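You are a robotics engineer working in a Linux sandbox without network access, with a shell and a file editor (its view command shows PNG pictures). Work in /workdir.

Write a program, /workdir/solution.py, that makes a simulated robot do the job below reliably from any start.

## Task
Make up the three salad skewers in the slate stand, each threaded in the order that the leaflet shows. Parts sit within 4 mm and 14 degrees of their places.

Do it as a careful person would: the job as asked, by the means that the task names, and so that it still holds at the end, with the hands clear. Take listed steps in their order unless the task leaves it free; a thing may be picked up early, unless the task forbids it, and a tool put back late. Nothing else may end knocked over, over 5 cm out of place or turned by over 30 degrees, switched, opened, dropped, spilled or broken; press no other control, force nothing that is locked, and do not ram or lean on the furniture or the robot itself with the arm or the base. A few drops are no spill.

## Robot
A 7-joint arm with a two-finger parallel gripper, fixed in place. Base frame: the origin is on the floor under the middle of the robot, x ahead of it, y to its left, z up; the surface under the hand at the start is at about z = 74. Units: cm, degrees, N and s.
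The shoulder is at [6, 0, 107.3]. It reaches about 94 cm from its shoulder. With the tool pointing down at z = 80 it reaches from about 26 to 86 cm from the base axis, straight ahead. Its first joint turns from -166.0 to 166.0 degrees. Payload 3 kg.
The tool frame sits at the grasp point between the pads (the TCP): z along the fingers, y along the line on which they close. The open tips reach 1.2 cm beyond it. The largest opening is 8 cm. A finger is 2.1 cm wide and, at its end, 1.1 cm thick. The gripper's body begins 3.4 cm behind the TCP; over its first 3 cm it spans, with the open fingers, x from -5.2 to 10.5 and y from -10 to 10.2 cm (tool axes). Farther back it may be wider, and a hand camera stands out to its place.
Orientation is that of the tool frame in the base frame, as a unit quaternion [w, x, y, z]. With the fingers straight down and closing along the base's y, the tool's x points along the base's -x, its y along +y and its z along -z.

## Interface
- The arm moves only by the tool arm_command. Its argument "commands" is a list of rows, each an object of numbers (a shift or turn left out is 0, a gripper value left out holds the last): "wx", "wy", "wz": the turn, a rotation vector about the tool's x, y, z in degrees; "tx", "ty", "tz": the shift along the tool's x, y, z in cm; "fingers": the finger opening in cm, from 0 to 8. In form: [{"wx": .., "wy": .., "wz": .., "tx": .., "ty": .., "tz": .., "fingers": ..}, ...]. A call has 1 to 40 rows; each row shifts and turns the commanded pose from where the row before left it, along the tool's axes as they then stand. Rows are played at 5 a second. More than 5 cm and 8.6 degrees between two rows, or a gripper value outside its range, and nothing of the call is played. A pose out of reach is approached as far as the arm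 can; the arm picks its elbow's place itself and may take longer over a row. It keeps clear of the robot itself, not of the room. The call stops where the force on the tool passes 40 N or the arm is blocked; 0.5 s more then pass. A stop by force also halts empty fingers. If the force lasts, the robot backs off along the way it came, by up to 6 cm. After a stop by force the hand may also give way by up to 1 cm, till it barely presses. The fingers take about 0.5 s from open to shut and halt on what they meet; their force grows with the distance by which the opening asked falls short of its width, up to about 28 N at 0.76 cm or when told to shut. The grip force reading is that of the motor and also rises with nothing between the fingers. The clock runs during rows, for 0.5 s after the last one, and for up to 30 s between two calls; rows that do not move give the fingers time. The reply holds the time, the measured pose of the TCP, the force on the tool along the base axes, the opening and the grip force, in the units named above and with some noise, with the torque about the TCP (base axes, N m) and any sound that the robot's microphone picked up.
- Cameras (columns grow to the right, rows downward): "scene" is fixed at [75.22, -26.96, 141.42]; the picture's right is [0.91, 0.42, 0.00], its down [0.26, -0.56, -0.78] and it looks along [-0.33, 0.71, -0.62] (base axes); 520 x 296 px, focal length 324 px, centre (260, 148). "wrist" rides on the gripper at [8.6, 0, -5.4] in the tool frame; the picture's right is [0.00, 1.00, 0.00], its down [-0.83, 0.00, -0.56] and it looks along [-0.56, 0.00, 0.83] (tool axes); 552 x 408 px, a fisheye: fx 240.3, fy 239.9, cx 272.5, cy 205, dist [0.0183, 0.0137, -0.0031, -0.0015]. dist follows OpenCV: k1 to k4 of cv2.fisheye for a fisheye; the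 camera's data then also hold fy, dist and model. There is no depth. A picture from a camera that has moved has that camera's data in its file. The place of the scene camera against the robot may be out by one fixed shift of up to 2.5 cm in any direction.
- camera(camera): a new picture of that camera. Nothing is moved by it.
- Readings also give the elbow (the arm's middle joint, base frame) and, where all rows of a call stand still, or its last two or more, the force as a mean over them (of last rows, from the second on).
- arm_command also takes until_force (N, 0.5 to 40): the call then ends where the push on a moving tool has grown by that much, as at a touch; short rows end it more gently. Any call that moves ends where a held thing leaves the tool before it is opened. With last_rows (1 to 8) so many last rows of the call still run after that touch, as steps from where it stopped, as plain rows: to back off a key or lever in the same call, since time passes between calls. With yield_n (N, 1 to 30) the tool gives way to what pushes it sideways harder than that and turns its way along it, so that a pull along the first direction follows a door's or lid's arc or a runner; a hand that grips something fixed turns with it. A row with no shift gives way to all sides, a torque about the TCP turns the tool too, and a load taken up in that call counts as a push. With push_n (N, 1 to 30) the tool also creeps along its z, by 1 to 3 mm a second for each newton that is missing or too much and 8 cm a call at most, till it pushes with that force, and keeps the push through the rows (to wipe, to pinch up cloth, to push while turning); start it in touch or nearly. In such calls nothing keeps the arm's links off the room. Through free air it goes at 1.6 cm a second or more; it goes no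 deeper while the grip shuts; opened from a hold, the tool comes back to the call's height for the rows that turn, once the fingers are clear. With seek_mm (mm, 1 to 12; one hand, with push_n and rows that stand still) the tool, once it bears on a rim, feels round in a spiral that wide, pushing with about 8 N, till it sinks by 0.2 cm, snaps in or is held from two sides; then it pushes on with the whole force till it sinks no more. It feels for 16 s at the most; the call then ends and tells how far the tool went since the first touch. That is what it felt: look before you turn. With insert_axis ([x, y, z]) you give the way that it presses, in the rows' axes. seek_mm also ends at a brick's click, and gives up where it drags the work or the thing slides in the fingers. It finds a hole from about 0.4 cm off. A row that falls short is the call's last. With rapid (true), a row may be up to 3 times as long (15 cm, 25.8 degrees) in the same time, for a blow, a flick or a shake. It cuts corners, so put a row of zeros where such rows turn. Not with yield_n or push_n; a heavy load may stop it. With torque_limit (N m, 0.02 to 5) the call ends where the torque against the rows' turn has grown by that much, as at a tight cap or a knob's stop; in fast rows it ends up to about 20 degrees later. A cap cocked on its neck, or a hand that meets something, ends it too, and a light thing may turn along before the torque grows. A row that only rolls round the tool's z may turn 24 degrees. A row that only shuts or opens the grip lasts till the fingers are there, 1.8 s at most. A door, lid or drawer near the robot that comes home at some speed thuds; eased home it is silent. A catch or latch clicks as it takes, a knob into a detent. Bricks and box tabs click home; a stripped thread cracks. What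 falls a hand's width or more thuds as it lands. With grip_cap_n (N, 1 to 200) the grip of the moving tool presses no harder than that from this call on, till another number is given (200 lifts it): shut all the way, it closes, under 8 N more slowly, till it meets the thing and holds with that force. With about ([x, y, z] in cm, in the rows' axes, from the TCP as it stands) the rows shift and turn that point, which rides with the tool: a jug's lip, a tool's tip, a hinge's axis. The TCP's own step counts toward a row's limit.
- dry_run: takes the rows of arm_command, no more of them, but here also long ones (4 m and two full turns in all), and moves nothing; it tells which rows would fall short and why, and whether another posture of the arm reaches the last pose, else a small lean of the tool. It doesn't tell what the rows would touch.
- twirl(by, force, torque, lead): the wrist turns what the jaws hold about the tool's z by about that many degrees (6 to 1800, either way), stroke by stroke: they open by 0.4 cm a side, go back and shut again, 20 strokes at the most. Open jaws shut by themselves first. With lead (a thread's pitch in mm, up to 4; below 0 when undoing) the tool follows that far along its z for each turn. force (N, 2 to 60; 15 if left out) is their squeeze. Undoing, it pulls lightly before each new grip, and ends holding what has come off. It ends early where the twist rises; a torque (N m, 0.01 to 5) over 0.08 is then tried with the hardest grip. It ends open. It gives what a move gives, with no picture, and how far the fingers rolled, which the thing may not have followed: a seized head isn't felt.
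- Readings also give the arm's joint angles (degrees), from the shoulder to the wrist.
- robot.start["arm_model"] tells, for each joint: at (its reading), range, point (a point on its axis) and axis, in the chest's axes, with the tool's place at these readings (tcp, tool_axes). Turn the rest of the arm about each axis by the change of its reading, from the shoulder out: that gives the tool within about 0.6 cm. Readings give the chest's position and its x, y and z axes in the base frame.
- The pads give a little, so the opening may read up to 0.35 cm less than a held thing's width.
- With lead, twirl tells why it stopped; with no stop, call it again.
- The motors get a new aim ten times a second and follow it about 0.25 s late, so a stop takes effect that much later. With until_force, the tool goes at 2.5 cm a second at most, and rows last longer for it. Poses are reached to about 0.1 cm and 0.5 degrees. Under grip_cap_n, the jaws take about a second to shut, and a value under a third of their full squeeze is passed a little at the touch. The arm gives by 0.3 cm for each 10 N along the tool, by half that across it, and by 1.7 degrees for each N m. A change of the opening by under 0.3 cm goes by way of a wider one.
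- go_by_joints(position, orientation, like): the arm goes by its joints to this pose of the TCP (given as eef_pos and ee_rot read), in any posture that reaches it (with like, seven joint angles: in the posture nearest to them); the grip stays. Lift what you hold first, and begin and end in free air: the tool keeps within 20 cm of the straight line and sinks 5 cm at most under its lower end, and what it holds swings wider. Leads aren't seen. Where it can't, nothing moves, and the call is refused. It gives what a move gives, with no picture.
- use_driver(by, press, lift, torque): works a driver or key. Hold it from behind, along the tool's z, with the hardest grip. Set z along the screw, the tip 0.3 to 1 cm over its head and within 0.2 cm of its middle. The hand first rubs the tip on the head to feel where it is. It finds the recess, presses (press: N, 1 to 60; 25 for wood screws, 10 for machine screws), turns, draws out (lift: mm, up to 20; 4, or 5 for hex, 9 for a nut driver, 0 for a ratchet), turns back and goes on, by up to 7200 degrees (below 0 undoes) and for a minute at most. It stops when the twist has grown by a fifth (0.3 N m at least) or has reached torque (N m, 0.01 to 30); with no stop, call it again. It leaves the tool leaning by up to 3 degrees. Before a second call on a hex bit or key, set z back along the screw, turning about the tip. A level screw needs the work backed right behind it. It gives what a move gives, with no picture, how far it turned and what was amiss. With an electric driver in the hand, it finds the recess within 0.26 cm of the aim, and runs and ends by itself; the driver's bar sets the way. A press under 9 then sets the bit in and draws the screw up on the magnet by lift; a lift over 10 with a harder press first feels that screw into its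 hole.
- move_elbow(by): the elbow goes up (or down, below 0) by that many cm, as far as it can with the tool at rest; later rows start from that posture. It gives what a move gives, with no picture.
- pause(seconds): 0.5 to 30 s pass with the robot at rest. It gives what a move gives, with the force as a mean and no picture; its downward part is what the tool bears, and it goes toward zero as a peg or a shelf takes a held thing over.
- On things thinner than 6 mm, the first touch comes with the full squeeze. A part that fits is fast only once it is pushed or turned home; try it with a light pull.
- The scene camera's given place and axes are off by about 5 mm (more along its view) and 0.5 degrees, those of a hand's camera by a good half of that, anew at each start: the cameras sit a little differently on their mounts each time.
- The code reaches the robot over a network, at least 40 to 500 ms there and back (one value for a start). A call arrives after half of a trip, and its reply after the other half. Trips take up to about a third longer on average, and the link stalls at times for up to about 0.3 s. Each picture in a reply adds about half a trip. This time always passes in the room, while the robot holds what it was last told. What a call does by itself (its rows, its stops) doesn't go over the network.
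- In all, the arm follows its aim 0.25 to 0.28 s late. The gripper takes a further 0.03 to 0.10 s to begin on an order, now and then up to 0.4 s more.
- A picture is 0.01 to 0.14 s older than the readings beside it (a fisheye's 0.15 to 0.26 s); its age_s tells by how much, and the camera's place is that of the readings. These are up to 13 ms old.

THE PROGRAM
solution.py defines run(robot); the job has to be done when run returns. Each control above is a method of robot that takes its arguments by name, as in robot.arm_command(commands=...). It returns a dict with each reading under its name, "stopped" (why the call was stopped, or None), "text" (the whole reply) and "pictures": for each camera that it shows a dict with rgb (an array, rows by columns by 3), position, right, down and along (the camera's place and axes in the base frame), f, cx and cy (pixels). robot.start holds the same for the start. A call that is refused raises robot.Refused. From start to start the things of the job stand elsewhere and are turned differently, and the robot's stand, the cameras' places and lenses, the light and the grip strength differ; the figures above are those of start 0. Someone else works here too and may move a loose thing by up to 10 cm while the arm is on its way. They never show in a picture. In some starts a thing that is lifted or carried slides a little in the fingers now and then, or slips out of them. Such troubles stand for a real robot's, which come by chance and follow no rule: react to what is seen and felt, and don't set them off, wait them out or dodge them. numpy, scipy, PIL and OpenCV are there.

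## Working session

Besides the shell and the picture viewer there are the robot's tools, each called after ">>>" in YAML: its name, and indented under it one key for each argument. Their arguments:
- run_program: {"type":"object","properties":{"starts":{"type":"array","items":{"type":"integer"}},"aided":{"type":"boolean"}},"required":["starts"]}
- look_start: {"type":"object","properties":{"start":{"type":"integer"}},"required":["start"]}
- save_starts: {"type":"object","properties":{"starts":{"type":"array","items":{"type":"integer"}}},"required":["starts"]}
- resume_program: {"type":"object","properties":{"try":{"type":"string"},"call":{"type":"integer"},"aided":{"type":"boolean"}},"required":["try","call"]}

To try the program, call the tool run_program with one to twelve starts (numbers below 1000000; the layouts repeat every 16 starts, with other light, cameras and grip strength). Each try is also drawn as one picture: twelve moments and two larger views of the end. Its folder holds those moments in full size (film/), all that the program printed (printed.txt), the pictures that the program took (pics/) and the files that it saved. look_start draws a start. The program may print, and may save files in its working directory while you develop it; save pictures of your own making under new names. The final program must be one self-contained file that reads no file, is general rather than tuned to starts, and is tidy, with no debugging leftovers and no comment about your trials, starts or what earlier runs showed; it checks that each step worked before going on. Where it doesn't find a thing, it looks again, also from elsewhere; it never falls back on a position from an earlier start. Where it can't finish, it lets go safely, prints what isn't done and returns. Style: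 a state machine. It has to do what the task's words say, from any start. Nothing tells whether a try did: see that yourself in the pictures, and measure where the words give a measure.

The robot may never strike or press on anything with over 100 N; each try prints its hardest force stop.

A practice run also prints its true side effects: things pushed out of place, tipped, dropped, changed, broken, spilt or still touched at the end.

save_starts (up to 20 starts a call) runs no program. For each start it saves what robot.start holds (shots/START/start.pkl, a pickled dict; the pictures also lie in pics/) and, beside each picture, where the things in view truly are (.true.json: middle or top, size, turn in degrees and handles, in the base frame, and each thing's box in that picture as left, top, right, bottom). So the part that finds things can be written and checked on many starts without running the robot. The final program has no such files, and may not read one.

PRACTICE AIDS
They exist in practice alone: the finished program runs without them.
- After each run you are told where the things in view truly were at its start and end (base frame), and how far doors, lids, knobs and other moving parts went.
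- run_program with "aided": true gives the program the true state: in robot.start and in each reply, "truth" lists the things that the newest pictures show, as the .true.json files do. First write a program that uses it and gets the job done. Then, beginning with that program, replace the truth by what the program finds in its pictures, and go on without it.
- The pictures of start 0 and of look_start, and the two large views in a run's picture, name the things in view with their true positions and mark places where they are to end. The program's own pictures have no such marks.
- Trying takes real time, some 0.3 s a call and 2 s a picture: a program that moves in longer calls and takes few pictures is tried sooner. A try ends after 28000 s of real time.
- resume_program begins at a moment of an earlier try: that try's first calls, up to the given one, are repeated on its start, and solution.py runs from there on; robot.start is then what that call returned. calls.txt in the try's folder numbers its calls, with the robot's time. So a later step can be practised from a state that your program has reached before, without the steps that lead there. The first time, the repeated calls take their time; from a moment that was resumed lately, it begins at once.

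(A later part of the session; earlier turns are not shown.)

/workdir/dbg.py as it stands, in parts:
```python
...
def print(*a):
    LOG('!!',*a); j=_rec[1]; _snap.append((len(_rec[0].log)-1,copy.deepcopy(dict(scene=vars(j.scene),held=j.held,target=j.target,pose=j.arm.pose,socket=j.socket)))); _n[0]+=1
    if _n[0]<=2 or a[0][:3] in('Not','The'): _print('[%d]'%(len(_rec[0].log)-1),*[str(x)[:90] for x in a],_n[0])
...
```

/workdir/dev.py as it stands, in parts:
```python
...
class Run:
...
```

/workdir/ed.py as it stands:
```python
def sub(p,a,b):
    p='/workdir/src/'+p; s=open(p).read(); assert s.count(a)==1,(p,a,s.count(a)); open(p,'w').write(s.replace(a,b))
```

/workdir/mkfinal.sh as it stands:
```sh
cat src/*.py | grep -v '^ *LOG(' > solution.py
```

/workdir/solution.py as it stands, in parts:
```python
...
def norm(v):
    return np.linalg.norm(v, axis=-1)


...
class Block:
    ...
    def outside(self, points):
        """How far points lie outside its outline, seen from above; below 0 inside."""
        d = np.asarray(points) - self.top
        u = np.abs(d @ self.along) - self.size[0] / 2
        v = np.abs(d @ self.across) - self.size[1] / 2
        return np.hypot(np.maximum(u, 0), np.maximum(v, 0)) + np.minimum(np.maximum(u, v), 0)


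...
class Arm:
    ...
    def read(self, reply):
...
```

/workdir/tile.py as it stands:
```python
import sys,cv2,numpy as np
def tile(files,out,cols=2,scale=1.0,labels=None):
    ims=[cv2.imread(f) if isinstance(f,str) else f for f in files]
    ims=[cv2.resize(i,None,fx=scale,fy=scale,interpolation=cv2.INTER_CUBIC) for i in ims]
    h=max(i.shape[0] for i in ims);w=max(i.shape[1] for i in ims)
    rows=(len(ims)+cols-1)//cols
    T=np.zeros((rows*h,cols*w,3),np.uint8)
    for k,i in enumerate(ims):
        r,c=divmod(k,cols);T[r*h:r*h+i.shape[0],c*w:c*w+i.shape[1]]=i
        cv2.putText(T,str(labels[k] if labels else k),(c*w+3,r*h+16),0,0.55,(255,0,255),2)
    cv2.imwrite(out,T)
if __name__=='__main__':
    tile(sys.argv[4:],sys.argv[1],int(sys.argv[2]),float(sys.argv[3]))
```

```bash
cd /workdir; cat > t103.py <<'E'
from dev import *
r=Run('052_start617')
for i,(n,k,rep) in enumerate(r.L):
    if rep.get('stopped') and 'until_force' not in k or 130<=i<=142 or 195<=i<=206:
        c=k.get('commands')
        print(i,n,{a:b for a,b in k.items() if a!='commands'},len(c) if c else '',{a:round(b,2) for a,b in c[0].items()} if c else '',np.round(rep.get('eef_pos',0),2),rep.get('wrist_force'),rep.get('finger_gap'),rep.get('stopped'))
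for i,l in r.lines:
    if 100<i<300: print(i,l[:150])
E
python3 t103.py
```

```text
130 dry_run {} 8 {'tx': -2.05, 'ty': -0.01, 'tz': -5.64, 'wx': -0.06, 'wy': -0.0, 'wz': 0.02} 0 None None None
131 arm_command {} 22 {'tx': -0.51, 'ty': -0.0, 'tz': -1.41, 'wx': -0.06, 'wy': -0.0, 'wz': 0.02, 'fingers': 1.8} [35.92 65.31 78.58] [-0.1, 0.1, 0.6] 1.83 None
132 arm_command {} 1 {'tx': 0.12, 'ty': 0.14, 'tz': -0.02} [36.07 65.14 78.46] [0.4, 0.1, 0.1] 1.83 None
133 arm_command {} 1 {'tx': -0.1, 'ty': 0.04, 'tz': -0.1} [35.9  65.11 78.66] [0.5, -0.3, -0.9] 1.83 None
134 arm_command {} 1 {'tx': 0.07, 'ty': -0.05, 'tz': 0.07} [36.06 65.15 78.5 ] [0.6, 0.0, 0.6] 1.83 None
135 arm_command {} 1 {'tx': -0.08, 'ty': 0.05, 'tz': -0.07} [36.   65.07 78.66] [0.6, 0.2, 0.2] 1.83 None
136 arm_command {'until_force': 2.5} 18 {'tx': 0.03, 'ty': 0.0, 'tz': 0.19} [35.94 65.09 75.36] [0.5, 0.0, 0.7] 1.83 stopped in row 18: the force on the tool changed by as much as was asked; the commanded pose now lies on the row's line, as far along as the tool got
137 arm_command {'until_force': 2.5} 2 {'tx': 0.02, 'ty': 0.0, 'tz': 0.12} [35.94 65.08 75.36] [-0.3, 0.6, -0.7] 1.83 stopped in row 2: the force on the tool changed by as much as was asked; the commanded pose now lies on the row's line, as far along as the tool got
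138 arm_command {'grip_cap_n': 200} 3 {'fingers': 0.0} [36.01 65.15 75.66] [-0.4, -1.3, 2.3] 0.0 stopped in row 2: the force on the tool passed its limit at 40 N (the readings are from after the stop); the commanded pose is now the measured one
139 arm_command {'grip_cap_n': 200} 3 {'fingers': 1.8} [36.   65.14 75.53] [-1.1, 0.2, 0.4] 1.79 None
140 arm_command {} 5 {'tx': 0.0} [36.   65.14 75.52] [0.9, -0.2, 0.8] 1.79 None
141 arm_command {} 10 {'tx': -0.31, 'ty': -0.0, 'tz': -1.82} [36.06 65.12 94.02] [-0.2, -0.7, 0.5] 1.79 None
142 dry_run {} 5 {'tx': -0.5, 'ty': -0.01, 'tz': -2.94, 'wx': -0.15, 'wy': -0.0, 'wz': 0.02} 0 None None None
195 dry_run {} 3 {'tx': -3.95, 'ty': -2.9, 'tz': -1.84, 'wx': -7.04, 'wy': -9.85, 'wz': 19.37} 0 None None None
196 arm_command {} 7 {'tx': -0.66, 'ty': -0.48, 'tz': -0.31, 'wx': -1.4, 'wy': -1.66, 'wz': 3.13, 'fingers': 1.8} [36.04 64.39 78.43] [-0.2, 0.0, 0.6] 1.8 None
197 arm_command {} 1 {'tx': 0.09, 'ty': -0.01, 'tz': 0.02} [35.97 64.54 78.41] [-0.5, -0.2, 0.4] 1.8 None
198 arm_command {} 1 {'tx': -0.02, 'ty': -0.13, 'tz': -0.03} [35.9  64.35 78.47] [0.8, -0.4, -0.6] 1.8 None
199 arm_command {} 1 {'tx': -0.04, 'ty': 0.08, 'tz': 0.03} [36.   64.35 78.34] [-0.9, 0.9, 0.3] 1.8 None
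200 arm_command {'until_force': 2.5} 16 {'tx': -0.05, 'ty': 0.0, 'tz': 0.19} [35.89 64.36 75.44] [0.6, 0.0, 1.1] 1.8 stopped in row 16: the force on the tool changed by as much as was asked; the commanded pose now lies on the row's line, as far along as the tool got
201 arm_command {'until_force': 2.5} 2 {'tx': -0.03, 'ty': 0.0, 'tz': 0.13} [35.9  64.38 75.44] [-0.4, -0.8, -0.7] 1.8 stopped in row 2: the force on the tool changed by as much as was asked; the commanded pose now lies on the row's line, as far along as the tool got
202 arm_command {'grip_cap_n': 200} 3 {'fingers': 0.0} [35.93 64.4  75.7 ] [-0.4, -0.9, 2.9] 0.0 stopped in row 1: the force on the tool passed its limit at 40 N (the readings are from after the stop); the commanded pose is now the measured one
203 arm_command {'grip_cap_n': 200} 3 {'fingers': 1.8} [35.96 64.42 75.49] [0.0, 0.4, -0.1] 1.81 None
204 arm_command {} 5 {'tx': 0.0} [35.96 64.42 75.5 ] [0.4, -0.2, -1.1] 1.81 None
205 arm_command {} 10 {'tx': 0.47, 'ty': 0.0, 'tz': -1.79} [35.96 64.47 94.  ] [-0.1, -0.9, 0.4] 1.81 None
206 dry_run {} 5 {'tx': 0.39, 'ty': 0.0, 'tz': -1.46, 'wx': 0.01, 'wy': 0.0, 'wz': 0.0} 0 None None None
102 INJECT 1 [25.15 70.47 95.98]
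102 !! plant_skewer: a move was stopped: injected slip
119 ring [25.15 70.47 74.  ]
119 candidate 0.45 [31.28 67.19 74.  ] [ 0.91 -0.41  0.  ] [-0.41 -0.91  0.04]
119 candidate 0.42 [40.8  79.61 74.37] [ 0.79 -0.61 -0.05] [-0.32 -0.48  0.82]
119 candidate 0.20 [45.43 75.49 74.63] [-0.69  0.68 -0.23] [-0.71 -0.71  0.02]
128 close 0.60 [31.43 67.2  74.08] [ 0.91 -0.41 -0.01] [-0.41 -0.91  0.03]
128 near [31.43 67.2  74.15] [ 0.91 -0.41  0.  ]
131 pick [ 35.98  65.13  75.36 155.6   10.  ] 1.80 10.00 12.50
138 gap 0.00 [36.01 65.15 75.66]
139 !! take_lying: the fingers missed the skewer
169 survey [('cuc', 0.02), ('tom', 0.02), ('car', 0.02), ('car', 0.02), ('cuc', 0.02), ('tom', 0.03), ('cuc', 0.03), ('che', 0.04), ('oli', 0.04), ('tom',
184 ring [25.15 70.47 74.  ]
184 candidate 0.46 [30.69 66.42 74.04] [ 0.93 -0.36  0.04] [-0.36 -0.93  0.05]
184 candidate 0.32 [30.71 77.72 79.32] [ 0.06 -0.    1.  ] [ 0.78 -0.62 -0.05]
194 close 0.58 [31.27 66.17 74.04] [ 0.94 -0.35 -0.02] [-0.35 -0.91 -0.23]
194 near [31.27 66.17 74.15] [ 0.94 -0.35  0.  ]
196 pick [ 35.95  64.41  75.43 -20.58 -15.  ] 1.80 -15.00 12.50
202 gap 0.00 [35.93 64.4  75.7 ]
203 !! take_lying: the fingers missed the skewer
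220 ring [25.15 70.47 74.  ]
220 candidate 0.45 [30.4  65.43 74.  ] [ 0.96 -0.28  0.  ] [-0.28 -0.96  0.03]
220 candidate 0.26 [30.85 77.81 79.05] [ 0.09 -0.02  1.  ] [-0.86  0.51  0.08]
220 candidate 0.19 [36.5  85.95 79.41] [0.22 0.1  0.97] [-0.11 -0.99  0.12]
229 close 0.59 [30.38 65.37 74.04] [ 0.96 -0.27  0.01] [-0.22 -0.74  0.64]
229 near [30.38 65.37 74.15] [ 0.96 -0.27  0.  ]
231 pick [ 35.2   64.02  75.43 164.36  15.  ] 1.80 15.00 12.50
235 gap 0.15 [35.21 64.03 75.45]
238 lay [ 75.24  22.91  76.63 119.8   14.75]
252 close 0.53 [73.78 25.62 75.29] [ 0.49 -0.87 -0.  ] [-0.87 -0.49  0.03]
252 near [73.78 25.62 75.35] [ 0.49 -0.87  0.  ]
255 pick [ 75.75  22.14  75.74 -60.46 -40.  ] 1.80 nan 11.50
257 gap 0.17 [75.81 22.14 75.6 ]
263 slide 1.97
268 hover 49.86 [37.46 47.31 90.97] [([37.5, 47.3, 91.0], 136.0, 0, 15.0)] -45.00
277 feel 0.00 0.00 0.00 0.16 2.39
287 feel 0.15 0.00 0.00 2.30 2.39
297 planted 2
```

```bash
cd /workdir; sh mkfinal.sh; wc solution.py; grep -n "LOG\|truth\|inject\|open(\|pickle\|imwrite\|TODO" solution.py; awk 'length>124{print FILENAME": "FNR": "length}' solution.py; python3 - <<'E'
import ast,re
src=open('/workdir/solution.py').read(); t=ast.parse(src)
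names=set()
for n in ast.walk(t):
    if isinstance(n,(ast.FunctionDef,ast.ClassDef)): names.add(n.name)
for n in t.body:
    if isinstance(n,ast.Assign):
        for x in ast.walk(n.targets[0]):
            if isinstance(x,ast.Name): names.add(x.id)
    if isinstance(n,(ast.Import,ast.ImportFrom)):
        for a in n.names: names.add((a.asname or a.name).split('.')[0])
print('unused:',[n for n in names if len(re.findall(r'\b'+n+r'\b',src))<2])
# unused locals / undefined names
import builtins,symtable
top=symtable.symtable(src,'s','exec'); g={s.get_name() for s in top.get_symbols() if s.is_assigned() or s.is_imported() or s.is_namespace()}|set(dir(builtins))
def walk(tb):
    for s in tb.get_symbols():
        if s.is_global() and s.is_referenced() and s.get_name() not in g: print('undefined',tb.get_name(),s.get_name())
    for c in tb.get_children(): walk(c)
walk(top)
for f in ast.walk(t):
    if isinstance(f,ast.FunctionDef):
        st={x.id for x in ast.walk(f) if isinstance(x,ast.Name) and isinstance(x.ctx,ast.Store)}|{a.arg for a in f.args.args}
        ld={x.id for x in ast.walk(f) if isinstance(x,ast.Name) and isinstance(x.ctx,ast.Load)}
        u=st-ld-{'_','self','cls'}
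        if u: print('unused local',f.name,u)
E
python3 -c "import solution"
```

```text
  2223  13096 108638 solution.py
solution.py: 926: 127
solution.py: 1363: 125
unused: []
```

```bash
cd /workdir; diff final_047.py solution.py | head -420
```

```text
41c41
< HANDLE_LENGTH = 4.0
---
> HANDLE_LENGTH, HANDLE_WIDTH = 4.0, 1.2
788,789c788,793
<     def solid(self):
<         return Solid(self.middle, self.axes, np.array([0.3, 0.3, SKEWER_LENGTH / 2]))
---
>     @property
>     def is_upright(self):
>         return self.axes[2, 2] > 0.97
> 
>     def solid(self, radius=0.3):
>         return Solid(self.middle, self.axes, np.array([radius, radius, SKEWER_LENGTH / 2]))
859a864,1017
> # ---------------------------------------------------------------- a skewer that has fallen
> 
> FAINT = 0.03                        # a step in the log of the brightness that shows plainly on the counter
> 
> 
> def shades(view, points):
>     return np.log(view.sample(points, smooth=True).mean(-1).clip(0) + 20)
> 
> 
> def in_sight(view, points, screens):
>     return np.all([view.shows(points)] + [~screen.hides(points, view.origin) for screen in screens], 0)
> 
> 
> def thin_line(strip, half):
>     """For each pixel, up to 1: how plainly a lone line runs down the strip within so many columns of it."""
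>     steps = np.diff(strip, axis=1, append=strip[:, -1:])
>     ups, downs = (cv2.blur(np.maximum(sign * steps, 0), (2 * half, 1)) * 2 * half for sign in (1, -1))
>     line = np.minimum(ups, downs)
>     beside = (np.roll(line, 2 * half, 1) + np.roll(line, -2 * half, 1)) / 2
>     return np.tanh(line / (FAINT + 2 * beside + 0.25 * np.abs(ups - downs)))
> 
> 
> def line_sightings(view, place, screens, count=25):
>     """The plainest thin lines around a place: a ray to each, the normal of its plane through the camera, its score."""
>     cell, yaws = 0.1, np.arange(0, 180, 2.0)
>     u, v = grid(span(24, cell), span(24, cell))
>     ground = at_height(place, COUNTER_Z) + u * heading(0) + v * heading(90)
>     layers = np.dstack([shades(view, ground), in_sight(view, ground, screens)]).astype(np.float32)
>     middle, scores = len(ground) // 2, []
>     for yaw in yaws:
>         strip, seen = cv2.split(cv2.warpAffine(layers, cv2.getRotationMatrix2D((middle, middle), yaw, 1), ground.shape[:2]))
>         scores.append(cv2.blur(thin_line(cv2.blur(strip, (1, 9)), 4) * cv2.erode(seen, np.ones((5, 5))), (3, 81))[::10])
>     scores, found = np.array(scores), []
>     peaks = np.argwhere((scores == ndimage.maximum_filter(scores, (5, 9, 7))) & (scores > 0.2))
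>     for k, row, col in sorted(peaks, key=lambda peak: -scores[tuple(peak)])[:10 * count]:
>         across, along = heading(yaws[k]), heading(yaws[k] + 90)
>         ray = unit(ground[middle, middle] + cell * ((col - middle) * across + (10 * row - middle) * along) - view.origin)
>         normal = unit(np.cross(ray, along))
>         if all(norm(np.cross(normal, other)) > 0.02 or ray @ beside < 0.97 for beside, other, _ in found):
>             found.append((ray, normal, scores[k, row, col]))
>     return found[:count]
> 
> 
> def lines_in_space(views, place, screens, count=150):
>     """A point and the direction of the lines on which most of the views' sightings agree."""
>     sightings = [(index, view.origin, *sighting) for index, view in enumerate(views)
>                  for sighting in line_sightings(view, place, screens)]
>     if not sightings:
>         return []
>     indices, eyes, rays, normals, scores = map(np.array, zip(*sightings))
>     lines = []
>     for a, b in itertools.combinations(range(len(sightings)), 2):
>         if indices[a] != indices[b] and abs(normals[a] @ normals[b]) < 0.98:
>             p, q = (eyes[i] + rays[i] * ((eyes[j] - eyes[i]) @ normals[j]) / (rays[i] @ normals[j] + 1e-9)
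>                     for i, j in ((a, b), (b, a)))
>             middle, direction = (p + q) / 2, unit(np.cross(normals[a], normals[b]))
>             if norm(p - q) < 8 and COUNTER_Z - 0.3 < middle[2] < TIP_Z and norm((middle - place)[:2]) < 20:
>                 miss = np.abs(((middle - eyes) * normals).sum(1)) + 3 * np.abs(normals @ direction)
>                 support = scores * ramp(miss, 0.5, 0.15) * (norm(np.cross(middle - eyes, rays)) < 7)
>                 lines.append((sum(support[indices == index].max() for index in set(indices)), middle, direction))
>     kept = []
>     for _, middle, direction in sorted(lines, key=lambda line: -line[0]):
>         if len(kept) < count and all(norm(np.cross(middle - p, d)) + 4 * norm(np.cross(direction, d)) > 0.25 for p, d in kept):
>             kept.append((middle, direction))
>     return kept
> 
> 
> def skewer_on_line(views, point, direction, screens):
>     """How well a skewer that lies along a line can match the views, and that skewer."""
>     step, cell = 0.125, 0.05
>     across, line = span(1.3, cell), point + span(16, step)[:, None] * direction
>     flats = heading(np.arange(0, 180, 7.5)) @ axes_along(direction).T
>     thins, middle = np.cross(flats, direction), len(across) // 2
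>     rod, handle, weight = 0.0, 0.0, 0.02
>     for view in views:
>         side = unit(np.cross(direction, view.origin - point))
>         strip = cv2.blur(shades(view, line[:, None] + across[:, None] * side), (1, 5))
>         seen = in_sight(view, line, screens) / norm(line - view.origin)
>         edges = np.abs(np.roll(strip, -2, 1) - np.roll(strip, 2, 1))
>         edges = np.tanh(edges / (FAINT + 2 * edges[:, [4, 6, -7, -5]].mean(1, keepdims=True)))
>         half = np.rint((HANDLE_WIDTH / 2 * np.abs(flats @ side) + ROD_RADIUS * np.abs(thins @ side)) / cell).astype(int)
>         rod = rod + seen * (thin_line(strip, 7)[:, middle] - 0.3)
>         handle = handle + seen * (np.sqrt(edges[:, middle + half] * edges[:, middle - half]).T - 0.3)
>         weight = weight + seen
>     n, short, beyond = (round(length / step) for length in (SKEWER_LENGTH, HANDLE_LENGTH, 2.0))
>     feet, results = np.arange(beyond, len(line) - n - beyond), []
>     for sign in (1, -1):
>         rods, handles = (np.cumsum((values / weight)[..., ::sign], -1) for values in (rod, handle))
>         within = rods[feet + n] - rods[feet + short] + 2 * (handles[:, feet + short] - handles[:, feet])
>         before = 2 * (rods[feet] - rods[feet - beyond]) + handles[:, feet] - handles[:, feet - beyond]
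>         after = (rods[feet + n + beyond] - rods[feet + n]) / 2      # its mirror image in the counter may go on there
>         scores = (within - before - after) / (n + short) - 0.05 * np.abs(flats[:, 2:])
>         flat, k = np.unravel_index(scores.argmax(), scores.shape)
>         foot = line[::sign][feet[k]] + sign * direction * step / 2
>         results.append((scores.max(), Skewer.between(foot, foot + sign * SKEWER_LENGTH * direction, flats[flat])))
>     return max(results, key=lambda result: result[0])
> 
> 
> def can_rest(skewer, platforms):
>     """Whether a skewer could stand or lie there, and is not just the edge of a block."""
>     points = skewer.point(np.arange(SKEWER_LENGTH + 1)[:, None])
>     gaps = points[:, 2] - floor_height(points, platforms, 0.4)
>     if skewer.is_upright:
>         return -3.2 < gaps[0] < 1.0
>     on_edge = max(np.mean(np.abs(block.outside(points)) < 0.7) for block in platforms)
>     return -1.1 < gaps.min() < 0.7 and gaps.max() < 8 and on_edge < 0.5
> 
> 
> def on_grey_ground(views, skewer):
>     """The counter and all that a skewer can lie on are grey."""
>     beside = skewer.point(np.arange(SKEWER_LENGTH + 1)[:, None, None]) + 1.2 * heading(np.arange(0, 360, 45.0))
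>     chroma = np.concatenate([np.ptp(view.sample(beside), axis=-1)[view.shows(beside)] for view in views])
>     return skewer.is_upright or np.mean(chroma > 40) < 0.2
> 
> 
> def spot_skewers(views, place, platforms, clutter):
>     """What may be a skewer around a place, the likeliest first; clutter is known to be none."""
>     screens = clutter + [block.solid(-0.1) for block in platforms]
>     matches = [skewer_on_line(views, *line, screens) for line in lines_in_space(views, place, clutter)]
>     found = []
>     for score, skewer in sorted(matches, key=lambda match: 0.015 * norm((match[1].middle - place)[:2]) - match[0]):
>         is_new = all(norm(skewer.middle - other.middle) > 3 for other in found)
>         if score > 0.15 and is_new and can_rest(skewer, platforms) and on_grey_ground(views, skewer):
>             found.append(skewer)
>     return found
> 
> 
> def refit_fallen(views, skewer, screens):
>     """The score and the place of a skewer that is moved onto the rod as all views show it, or all but one."""
>     found = [offsets for offsets in (rod_offsets(view, skewer, HANDLE_LENGTH + 0.4, screens) for view in views) if offsets]
>     fits = [skewer_on_line(views, skewer.middle, skewer.axes[:, 2], screens)]
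>     for count in range(max(len(found) - 1, 1), len(found) + 1):
>         for trusted in itertools.combinations(found, count):
>             sides, offsets = (np.array(column) for column in zip(*trusted))
>             foot, tip = np.linalg.solve(sides.T @ sides + 0.03 * np.eye(3), sides.T @ offsets).T
>             score, fit = skewer_on_line(views, skewer.middle + (foot + tip) / 2,
>                                         unit(skewer.tip + tip - skewer.foot - foot), screens)
>             fits.append((score + 0.02 * count, fit))
>     return max(fits, key=lambda fit: fit[0])
> 
> 
> def measure_fallen(views, skewer, platforms, clutter):
>     """A fallen skewer as close views show it; None if they don't."""
>     for _ in range(2):
>         score, skewer = refit_fallen(views, skewer, clutter + [block.solid(-0.1) for block in platforms])
>     if score < 0.36 or not can_rest(skewer, platforms):
>         return None
>     level = floor_height(skewer.point(HANDLE_LENGTH), platforms) + ROD_RADIUS
>     if max(abs(skewer.foot[2] - level), abs(skewer.tip[2] - level)) > 0.6:
>         return skewer
>     flat = UP if abs(skewer.axes[2, 0]) > 0.9 else np.cross(UP, skewer.axes[:, 2])
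>     return Skewer.between(at_height(skewer.foot, level), at_height(skewer.tip, level), flat)
> 
> 
1124a1283
>         self.fallen = None                  # a skewer that is in neither
1135a1295,1298
>     def vacant(self):
>         """The sockets without a skewer."""
>         return [index for index, skewer in enumerate(self.planted) if not skewer]
> 
1163a1327,1330
>     def clutter(self):
>         """What shows thin lines and is not a fallen skewer."""
>         return [skewer.solid(0.7) for skewer in self.spare + self.planted if skewer] + [self.leaflet]
> 
1181c1348
<         rods = [skewer.solid() for skewer in self.spare + self.planted if skewer and skewer is not without]
---
>         rods = [skewer.solid() for skewer in self.spare + self.planted + [self.fallen] if skewer and skewer is not without]
1236a1404,1405
> STEEPEST = 62.0                     # pitch of the hand at which it sticks a skewer into a socket
> ON_BOARD = 8.0                      # of the length of a skewer that is laid over the board's edge
1295c1464
<     put_pitch: float        # at which the piece is set down first; NaN if it can go straight to its skewer
---
>     put_pitch: float        # at which the thing is set down first; NaN if it can go straight to its place
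1395a1565,1635
> def upright_poses(held, target, yaw):
>     """The two poses that stand a held skewer upright on a target, with its handle along a direction."""
>     pitch = upright_pitch(held.axes[:, 2])
>     yaws = yaw - bearing(tool_axes(0.0, pitch) @ held.axes[:, 0]) + np.array([0, 180])
>     return pose_with(held.foot, target, yaws, pitch)
> 
> 
> def level_pitch(held):
>     """The pitch of the hand at which a held skewer lies level."""
>     return wrap(upright_pitch(held.axes[:, 2]) + 90, 180)
> 
> 
> def planting_strain(scene, here, held, index):
>     """The cost of sticking a held skewer into a socket; infinite if the hand can't."""
>     poses = upright_poses(held, at_height(scene.socket(index).top, FOOT_Z), scene.stand.yaw)
>     solids = scene.solids(without=scene.fallen)
>     if held.axes[2, 2] > 0 or abs(poses[0, 4]) > STEEPEST:
>         return np.inf
>     return np.max([strain(raised(poses, height), here, solids) for height in (0, 3, 8)], 0).min() + abs(poses[0, 4]) / 10
> 
> 
> def skewer_grasps(scene, here, skewer):
>     """Ways to pinch a lying skewer, best first: to stick it into a socket, or only to lay it on the board."""
>     yaw, pitch, length, bite, play = combinations(bearing(skewer.axes[:, 2]) + np.array([0, 180]), PITCHES,
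>                                                   (1.5, 2.5, *np.arange(5.5, 12.6)), (1.2, 0.7, ROD_RADIUS), (1.5, 0.7))
>     width = np.where(length < HANDLE_LENGTH, HANDLE_WIDTH, 2 * ROD_RADIUS)
>     poses = unwound(pose(skewer.point(length[:, None]) + (fingertip_drop(pitch) - bite)[:, None] * UP, yaw, pitch))
>     fingers = finger_points(width, width + play)
>     aside = tool_clearance(poses, fingers, scene.things(without=skewer), floor=0.0)
>     under = tool_clearance(poses, fingers, [scene.board.solid(np.array([0.5, 0.5, 0.0]))])
>     cost = (strain(poses, here, scene.solids()) + scene.shyness(poses) + 3 * ramp(aside, 1.0, 0.0) - 3 * bite - play
>             + 10 * (length < HANDLE_LENGTH))
>     on_top = (bite == ROD_RADIUS) & (floor_height(poses[:, :3], scene.platforms(), 1.0) > scene.board.top[2])
>     cost[(aside < np.where(on_top, -0.35, -0.05)) | (under < -0.01)] = np.inf
>     puts = np.zeros(len(cost))
>     for i in np.flatnonzero(np.isfinite(cost)):
>         axes = tool_axes(yaw[i], pitch[i])
>         held = moved(skewer, -poses[i, :3] @ axes, axes.T)
>         puts[i] = level_pitch(held)
>         laying = 30 + abs(puts[i]) / 5 + abs(length[i] - 9.5) / 2 if PITCHES[0] <= puts[i] <= PITCHES[-1] else np.inf
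>         is_firm = bite[i] > ROD_RADIUS and abs(skewer.axes[2, 2]) < 0.01 and length[i] > ON_BOARD + 1
>         strains = [planting_strain(scene, poses[i], held, index) for index in scene.vacant() if is_firm]
>         direct = min(strains, default=np.inf) + abs(length[i] - 11.5) / 2
>         cost[i] += min(direct, laying)
>         puts[i] = np.nan if direct < laying else puts[i]
>     return [Grasp(poses[i], width[i] + play[i], puts[i], True) for i in ranked(poses, cost)]
> 
> 
> def laying_poses(scene, here, held):
>     """Poses, best first, that lay a held skewer on the board with its tip well out over an edge."""
>     board, pitch = scene.board, level_pitch(held)
>     edge, shift, slant = combinations(board.yaw + np.arange(0, 360, 90), span(12, 2.0), span(45, 15.0))
>     rims = board.top + BOARD_SIZE[0] / 2 * heading(edge) + shift[:, None] * heading(edge + 90) + ROD_RADIUS * UP
>     out = heading(edge + slant)
>     poses = pose_with(held.point(ON_BOARD), rims, edge + slant - bearing(tool_axes(0.0, pitch) @ held.axes[:, 2]), pitch)
>     poses[:, 2] = np.maximum(poses[:, 2], board.top[2] + fingertip_drop(pitch))
>     line = rims[:, None] + (np.arange(SKEWER_LENGTH + 1) - ON_BOARD)[:, None] * out[:, None]
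>     things, solids = scene.things(), scene.solids()
> 
>     def effort(grips):
>         room = tool_clearance(grips, finger_points(2.0), things, floor=0.0)
>         return np.where(room > 0.1, strain(grips, here, solids) + 3 * ramp(room, 2.5, 0.1), np.inf)
> 
>     regrasps = [effort(unwound(pose(rims + 3.5 * out + 0.4 * UP, edge + slant + turned, steep))) + extra
>                 for turned, steep, extra in ((0, -45, 0), (0, -30, 2), (180, 30, 2))]
>     room = ball_clearance(line, 0.6, things, floor=0.0)
>     cost = effort(poses) + 2 * np.min(regrasps, 0) + 6 * ramp(room, 2.5, 0.3) + (slant / 25) ** 2 + scene.shyness(poses)
>     cost[(room < 0.3) | (board.outside(line[:, 0]) > -1)] = np.inf
>     return poses[ranked(poses, cost)]
> 
> 
1430a1671
>         self.lost = None            # where a skewer left the fingers, till it is found
1529c1770,1786
<     def hover_skewer(self, slot):
---
>     def pinch_standing(self, skewer):
>         yaw, pitch, depth = combinations(bearing(skewer.axes[:, 0]) + ROD_FACETS, np.arange(-35, 11, 5.0), (2.6, 2.1, 1.6))
>         poses = pose_with(np.zeros(3), skewer.point(SKEWER_LENGTH - depth[:, None]), yaw, pitch)
>         poses = self.free_poses(poses, np.abs(pitch) / 10 - 3 * depth)
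>         goal = poses[self.go(poses, above=4.0, openings=[2.0] * len(poses))]
>         if self.lower_to(goal, 0.5) > 0.4:
>             raise Trouble("the hand met something over the skewer")
>         self.arm.trim(goal[:3])
>         self.arm.grip(0.0)
> 
>     def pull_out(self, skewer):
>         if not EMPTY_GAP < self.arm.gap < 0.6:
>             raise Trouble("the fingers missed the skewer")
>         self.held = self.arm.in_hand(skewer)
>         self.lift(6.5)
> 
>     def hover_skewer(self, slot, may_have_slid=True):
1531,1534c1788,1790
<         pitch = upright_pitch(self.held.axes[:, 2])
<         yaws = slot.yaw - bearing(tool_axes(0.0, pitch) @ self.held.axes[:, 0]) + np.array([0, 180])
<         if self.troubles:
<             self.go(self.free_poses(pose_with(self.held.foot, slot.point(0, 2), yaws, pitch)), above=6.0)
---
>         if may_have_slid:
>             beside = [upright_poses(self.held, slot.point(0, side), slot.yaw) for side in (1.8, -1.8)]
>             self.go(self.free_poses(np.vstack(beside)), above=6.0)
1536,1537c1792,1793
<         self.go(self.free_poses(pose_with(self.held.foot, slot.top, yaws, pitch)), above=6.0)
<         return pitch
---
>         self.go(self.free_poses(upright_poses(self.held, slot.top, slot.yaw)), above=6.0)
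>         return upright_pitch(self.held.axes[:, 2])
1541c1797
<         sunk = self.lower(self.arm.place(self.held.foot)[2] - level + 1.0, 0.17)
---
>         sunk = self.lower(self.arm.place(self.held.foot)[2] - level + 1.5, 0.17)
1549c1805
<         self.let_go(2.5, 5.0)
---
>         self.let_go(2.5, TIP_Z + 3 - self.arm.position[2])
1625a1882,1883
>         if self.lost is not None and None in scene.planted and (self.troubles < 4 or not scene.spare):
>             return self.find_skewer
1657c1915
<         arm, scene = self.arm, self.scene
---
>         scene = self.scene
1658a1917
>             self.lost = scene.holder.top
1664c1923
<             return self.take_skewer
---
>             return self.choose
1666,1673c1925
<         yaw, pitch, depth = combinations(scene.holder.yaw + ROD_FACETS, np.arange(-35, 11, 5.0), (2.6, 2.1, 1.6))
<         poses = pose_with(np.zeros(3), skewer.point(SKEWER_LENGTH - depth[:, None]), yaw, pitch)
<         poses = self.free_poses(poses, np.abs(pitch) / 10 - 3 * depth)
<         goal = poses[self.go(poses, above=4.0, openings=[2.0] * len(poses))]
<         if self.lower_to(goal, 0.5) > 0.4:
<             raise Trouble("the hand met something over the holder")
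<         arm.trim(goal[:3])
<         arm.grip(0.0)
---
>         self.pinch_standing(skewer)
1675,1678c1927,1928
<         if not EMPTY_GAP < arm.gap < 0.6:
<             raise Trouble("the fingers missed the skewer")
<         self.held, self.slot = arm.in_hand(skewer), replace(scene.holder, top=at_height(skewer.foot, scene.holder.top[2]))
<         self.lift(6.5)
---
>         self.slot = replace(scene.holder, top=at_height(skewer.foot, scene.holder.top[2]))
>         self.pull_out(skewer)
1683c1933
<         pitch = self.hover_skewer(socket)
---
>         pitch = self.hover_skewer(socket, self.troubles > 0)
1703a1954
>             self.lost = scene.socket(self.socket).top
1707a1959,2032
>     # ------------------------------------------------------------ states: a skewer that has fallen
> 
>     def find_skewer(self):
>         """Look round where a skewer left the fingers, from high enough to pass over it if it has landed upright."""
>         scene, place = self.scene, at_height(self.lost, COUNTER_Z)
>         views = [self.look_from([looking_at(place, yaw + 5 * self.troubles, -10, 31)])
>                  for yaw in azimuth(place) + np.arange(-80, 170, 60)]
>         for guess in spot_skewers(views, place, scene.platforms(), scene.clutter())[:4]:
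>             with contextlib.suppress(Trouble):
>                 return self.look_at_fallen(guess)
>         raise Trouble("the fallen skewer doesn't show")
> 
>     def look_at_fallen(self, guess):
>         scene, views = self.scene, []
>         scene.fallen = guess
>         while len(views) < 3:
>             views.append(self.look_from(lookouts(scene, self.arm.pose, guess.point(5.0), views)))
>         scene.fallen = measure_fallen(views, guess, scene.platforms(), scene.clutter())
>         if not scene.fallen:
>             raise Trouble("no skewer shows there")
>         return self.take_standing if scene.fallen.is_upright else self.take_lying
> 
>     def take_standing(self):
>         scene, skewer = self.scene, self.scene.fallen
>         in_socket = norm(skewer.foot - at_height(scene.socket(self.socket).top, FOOT_Z)) < 1.3
>         if in_socket or any(norm((skewer.middle - scene.holder.point(k * HOLDER_PITCH))[:2]) < 0.6 for k in (-1, 0, 1)):
>             self.lost = scene.fallen = None
>             return self.check_skewer if in_socket else self.survey
>         foot = at_height(skewer.point(SKEWER_LENGTH - 3.5), skewer.foot[2])
>         skewer = Skewer.between(foot, foot + SKEWER_LENGTH * UP, skewer.axes[:, 0])
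>         self.pinch_standing(skewer)
>         self.pull_out(skewer)
>         self.lost = scene.fallen = None
>         return self.replant_skewer
> 
>     def take_lying(self):
>         arm, scene, skewer = self.arm, self.scene, self.scene.fallen
>         options = skewer_grasps(scene, arm.pose, skewer)
>         grasp = options[self.go([g.pose for g in options], above=3.0, openings=[g.opening for g in options])]
>         if self.lower_to(raised(grasp.pose, -0.25), 0.2) > 0.65:
>             scene.bumps.append(grasp.pose)
>             raise Trouble("the fingers met something beside the skewer")
>         held = arm.in_hand(skewer)
>         arm.grip(0.0)
>         if not EMPTY_GAP < arm.gap < HANDLE_WIDTH + 0.2:
>             scene.bumps.append(grasp.pose)
>             arm.grip(grasp.opening)
>             raise Trouble("the fingers missed the skewer")
>         self.held, self.lost, scene.fallen = held, None, None
>         self.lift(3.0)
>         return self.replant_skewer if np.isnan(grasp.put_pitch) else self.lay_skewer
> 
>     def lay_skewer(self):
>         """Over the board's edge there is room under the rod for a firm pinch from a slant."""
>         arm, scene = self.arm, self.scene
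>         poses = laying_poses(scene, arm.pose, self.held)
>         goal = poses[self.go(poses, above=3.0)]
>         if self.lower_to(goal, 0.25) > 1.0:
>             scene.bumps.append(goal)
>             raise Trouble("the board isn't clear there")
>         skewer = arm.in_world(self.held)
>         self.lost = skewer.middle
>         self.let_go(2.0, 4.0)
>         self.troubles += 1
>         return self.look_at_fallen(replace(skewer, middle=at_height(skewer.middle, scene.board.top[2] + ROD_RADIUS)))
> 
>     def replant_skewer(self):
>         """Any vacant socket will do: the one at which the slanted hand has most room."""
>         scene = self.scene
>         self.socket = min(scene.vacant(), key=lambda index: planting_strain(scene, self.arm.pose, self.held, index))
>         socket = scene.socket(self.socket)
>         self.stick_in(socket, self.hover_skewer(socket))
```

```bash
cd /workdir; sed -n '926p;1363p' solution.py; python3 - <<'E'
from ed import sub
sub('d_lost.py','''        if len(kept) < count and all(norm(np.cross(middle - p, d)) + 4 * norm(np.cross(direction, d)) > 0.25 for p, d in kept):
            kept.append((middle, direction))
''','''        if len(kept) == count:
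            break
        if all(norm(np.cross(middle - p, d)) + 4 * norm(np.cross(direction, d)) > 0.25 for p, d in kept):
            kept.append((middle, direction))
''')
E
sh mkfinal.sh; awk 'length>124{print FILENAME": "FNR": "$0}' solution.py; python3 -c "import solution"; head -30 mock.py
```

```text
        if len(kept) < count and all(norm(np.cross(middle - p, d)) + 4 * norm(np.cross(direction, d)) > 0.25 for p, d in kept):
            mirrored = piece.name == "olive" and min(self.stand.outside(piece.middle), self.holder.outside(piece.middle)) < 4
solution.py: 1365:             mirrored = piece.name == "olive" and min(self.stand.outside(piece.middle), self.holder.outside(piece.middle)) < 4
"""kinematic stand-in for the robot: the real Job and planner on random layouts, perception replaced by the truth"""
from dev import *
import io, time, traceback, multiprocessing as mp
S.LOG=lambda *a:None
def _norm(v):
    v=np.asarray(v,float); return np.sqrt(np.einsum('...i,...i->...',v,v))
def _box(s,points):
    q=np.abs((np.reshape(points,(-1,3))-s.middle)@s.axes)-s.half; m=np.maximum(np.maximum(q[:,0],q[:,1]),q[:,2])
    return (_norm(np.maximum(q,0))+np.minimum(m,0)).reshape(np.shape(points)[:-1])[()]
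def _cyl(s,points):
    q=(np.reshape(points,(-1,3))-s.middle)@s.axes; a=np.sqrt(q[:,0]**2+q[:,1]**2)-_norm(surface_points(s.kind)[:,:2]).max(); b=np.abs(q[:,2])-s.kind.height/2
    return (np.sqrt(np.maximum(a,0)**2+np.maximum(b,0)**2)+np.minimum(np.maximum(a,b),0)).reshape(np.shape(points)[:-1])[()]
S.norm=_norm; S.Solid.distance=_box; S.Piece.distance=_cyl
SC=[pickle.load(open(f'/workdir/lay/all{s}.pkl','rb')) for s in range(16)]
UV=np.array([((p.middle-sc.stand.top)@sc.stand.along,(p.middle-sc.stand.top)@sc.stand.across) for sc in SC for p in sc.loose if p.tilt<8])
def layout(seed):
    rng=np.random.default_rng(seed); W=Scene()
    while True:
        yaw=-45. if rng.random()<.85 else -90.
        su,sv=rng.choice([19,24,29,34]),rng.choice([-41,-46,-51,-56,-61],p=[.13,.17,.32,.3,.08])
        top=at_height(SHOULDER-su*heading(yaw)-sv*heading(yaw+90),77.3); W.stand=st=Block(top,yaw,STAND_SIZE)
        W.holder=Block(at_height(st.point(rng.uniform(-26,-18),rng.uniform(-5,13)),77.4),yaw+rng.uniform(52,128),HOLDER_SIZE)
        if norm((W.holder.top-SHOULDER)[:2])<81 and min(st.outside(W.holder.point(u,v)) for u in(-7,0,7) for v in(-3,3))>1.5: break
    d=rng.uniform([-1,-2],[5,1])*(rng.random()<.25)
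    W.board=Block(at_height(st.point(32.9+d[0],4.5+d[1]),75.2),yaw+rng.uniform(-3,3)*(d[0]!=0),BOARD_SIZE)
    while True:
        right=heading(yaw+rng.uniform(-18,8)); up=turn(-LEAFLET_LEAN*right)@UP; back=np.cross(up,right); ref=SC[0].leaflet
        m=at_height(st.point(rng.uniform(-12,7),34.5-7*rng.random()**2),(ref.middle-12*ref.axes[:,1])[2])
        W.leaflet=Solid(m+12*back,np.array([right,back,up]).T,ref.half.copy())
        if W.leaflet.distance(np.array([b.point(u*b.size[0]/2,v*b.size[1]/2) for b in W.platforms() for u in(-1,1) for v in(-1,1)])).min()>2.5: break
```

```bash
cd /workdir; sed -n '1360,1368p' solution.py; python3 - <<'E'
from ed import sub
sub('f_plan.py','''            mirrored = piece.name == "olive" and min(self.stand.outside(piece.middle), self.holder.outside(piece.middle)) < 4
''','''            mirrored = piece.name == "olive" and any(block.outside(piece.middle) < 4 for block in (self.stand, self.holder))
''')
E
sh mkfinal.sh; awk 'length>124{print FILENAME": "FNR": "$0}' solution.py; python3 -c "import solution" && cp solution.py final_053.py && cp -r src src_053; md5sum solution.py
```

```text
    def note(self, seen, target):
        """Take in what a close look at a target shows around it; the stand's reflection looks like an olive."""
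        unconfirmed = [old for old in self.loose if old is not target]
        for piece in seen:
            same = [old for old in self.loose if old.name == piece.name and norm(old.middle - piece.middle) < 1.5]
            mirrored = piece.name == "olive" and min(self.stand.outside(piece.middle), self.holder.outside(piece.middle)) < 4
            if not same and not mirrored and not is_perched(piece) and piece.doubt < 0.4:
                self.loose.append(replace(piece, tries=1))
            for old in same[:1]:
8f1540dfe92b4e2e48d5de3e596c6718  solution.py
```

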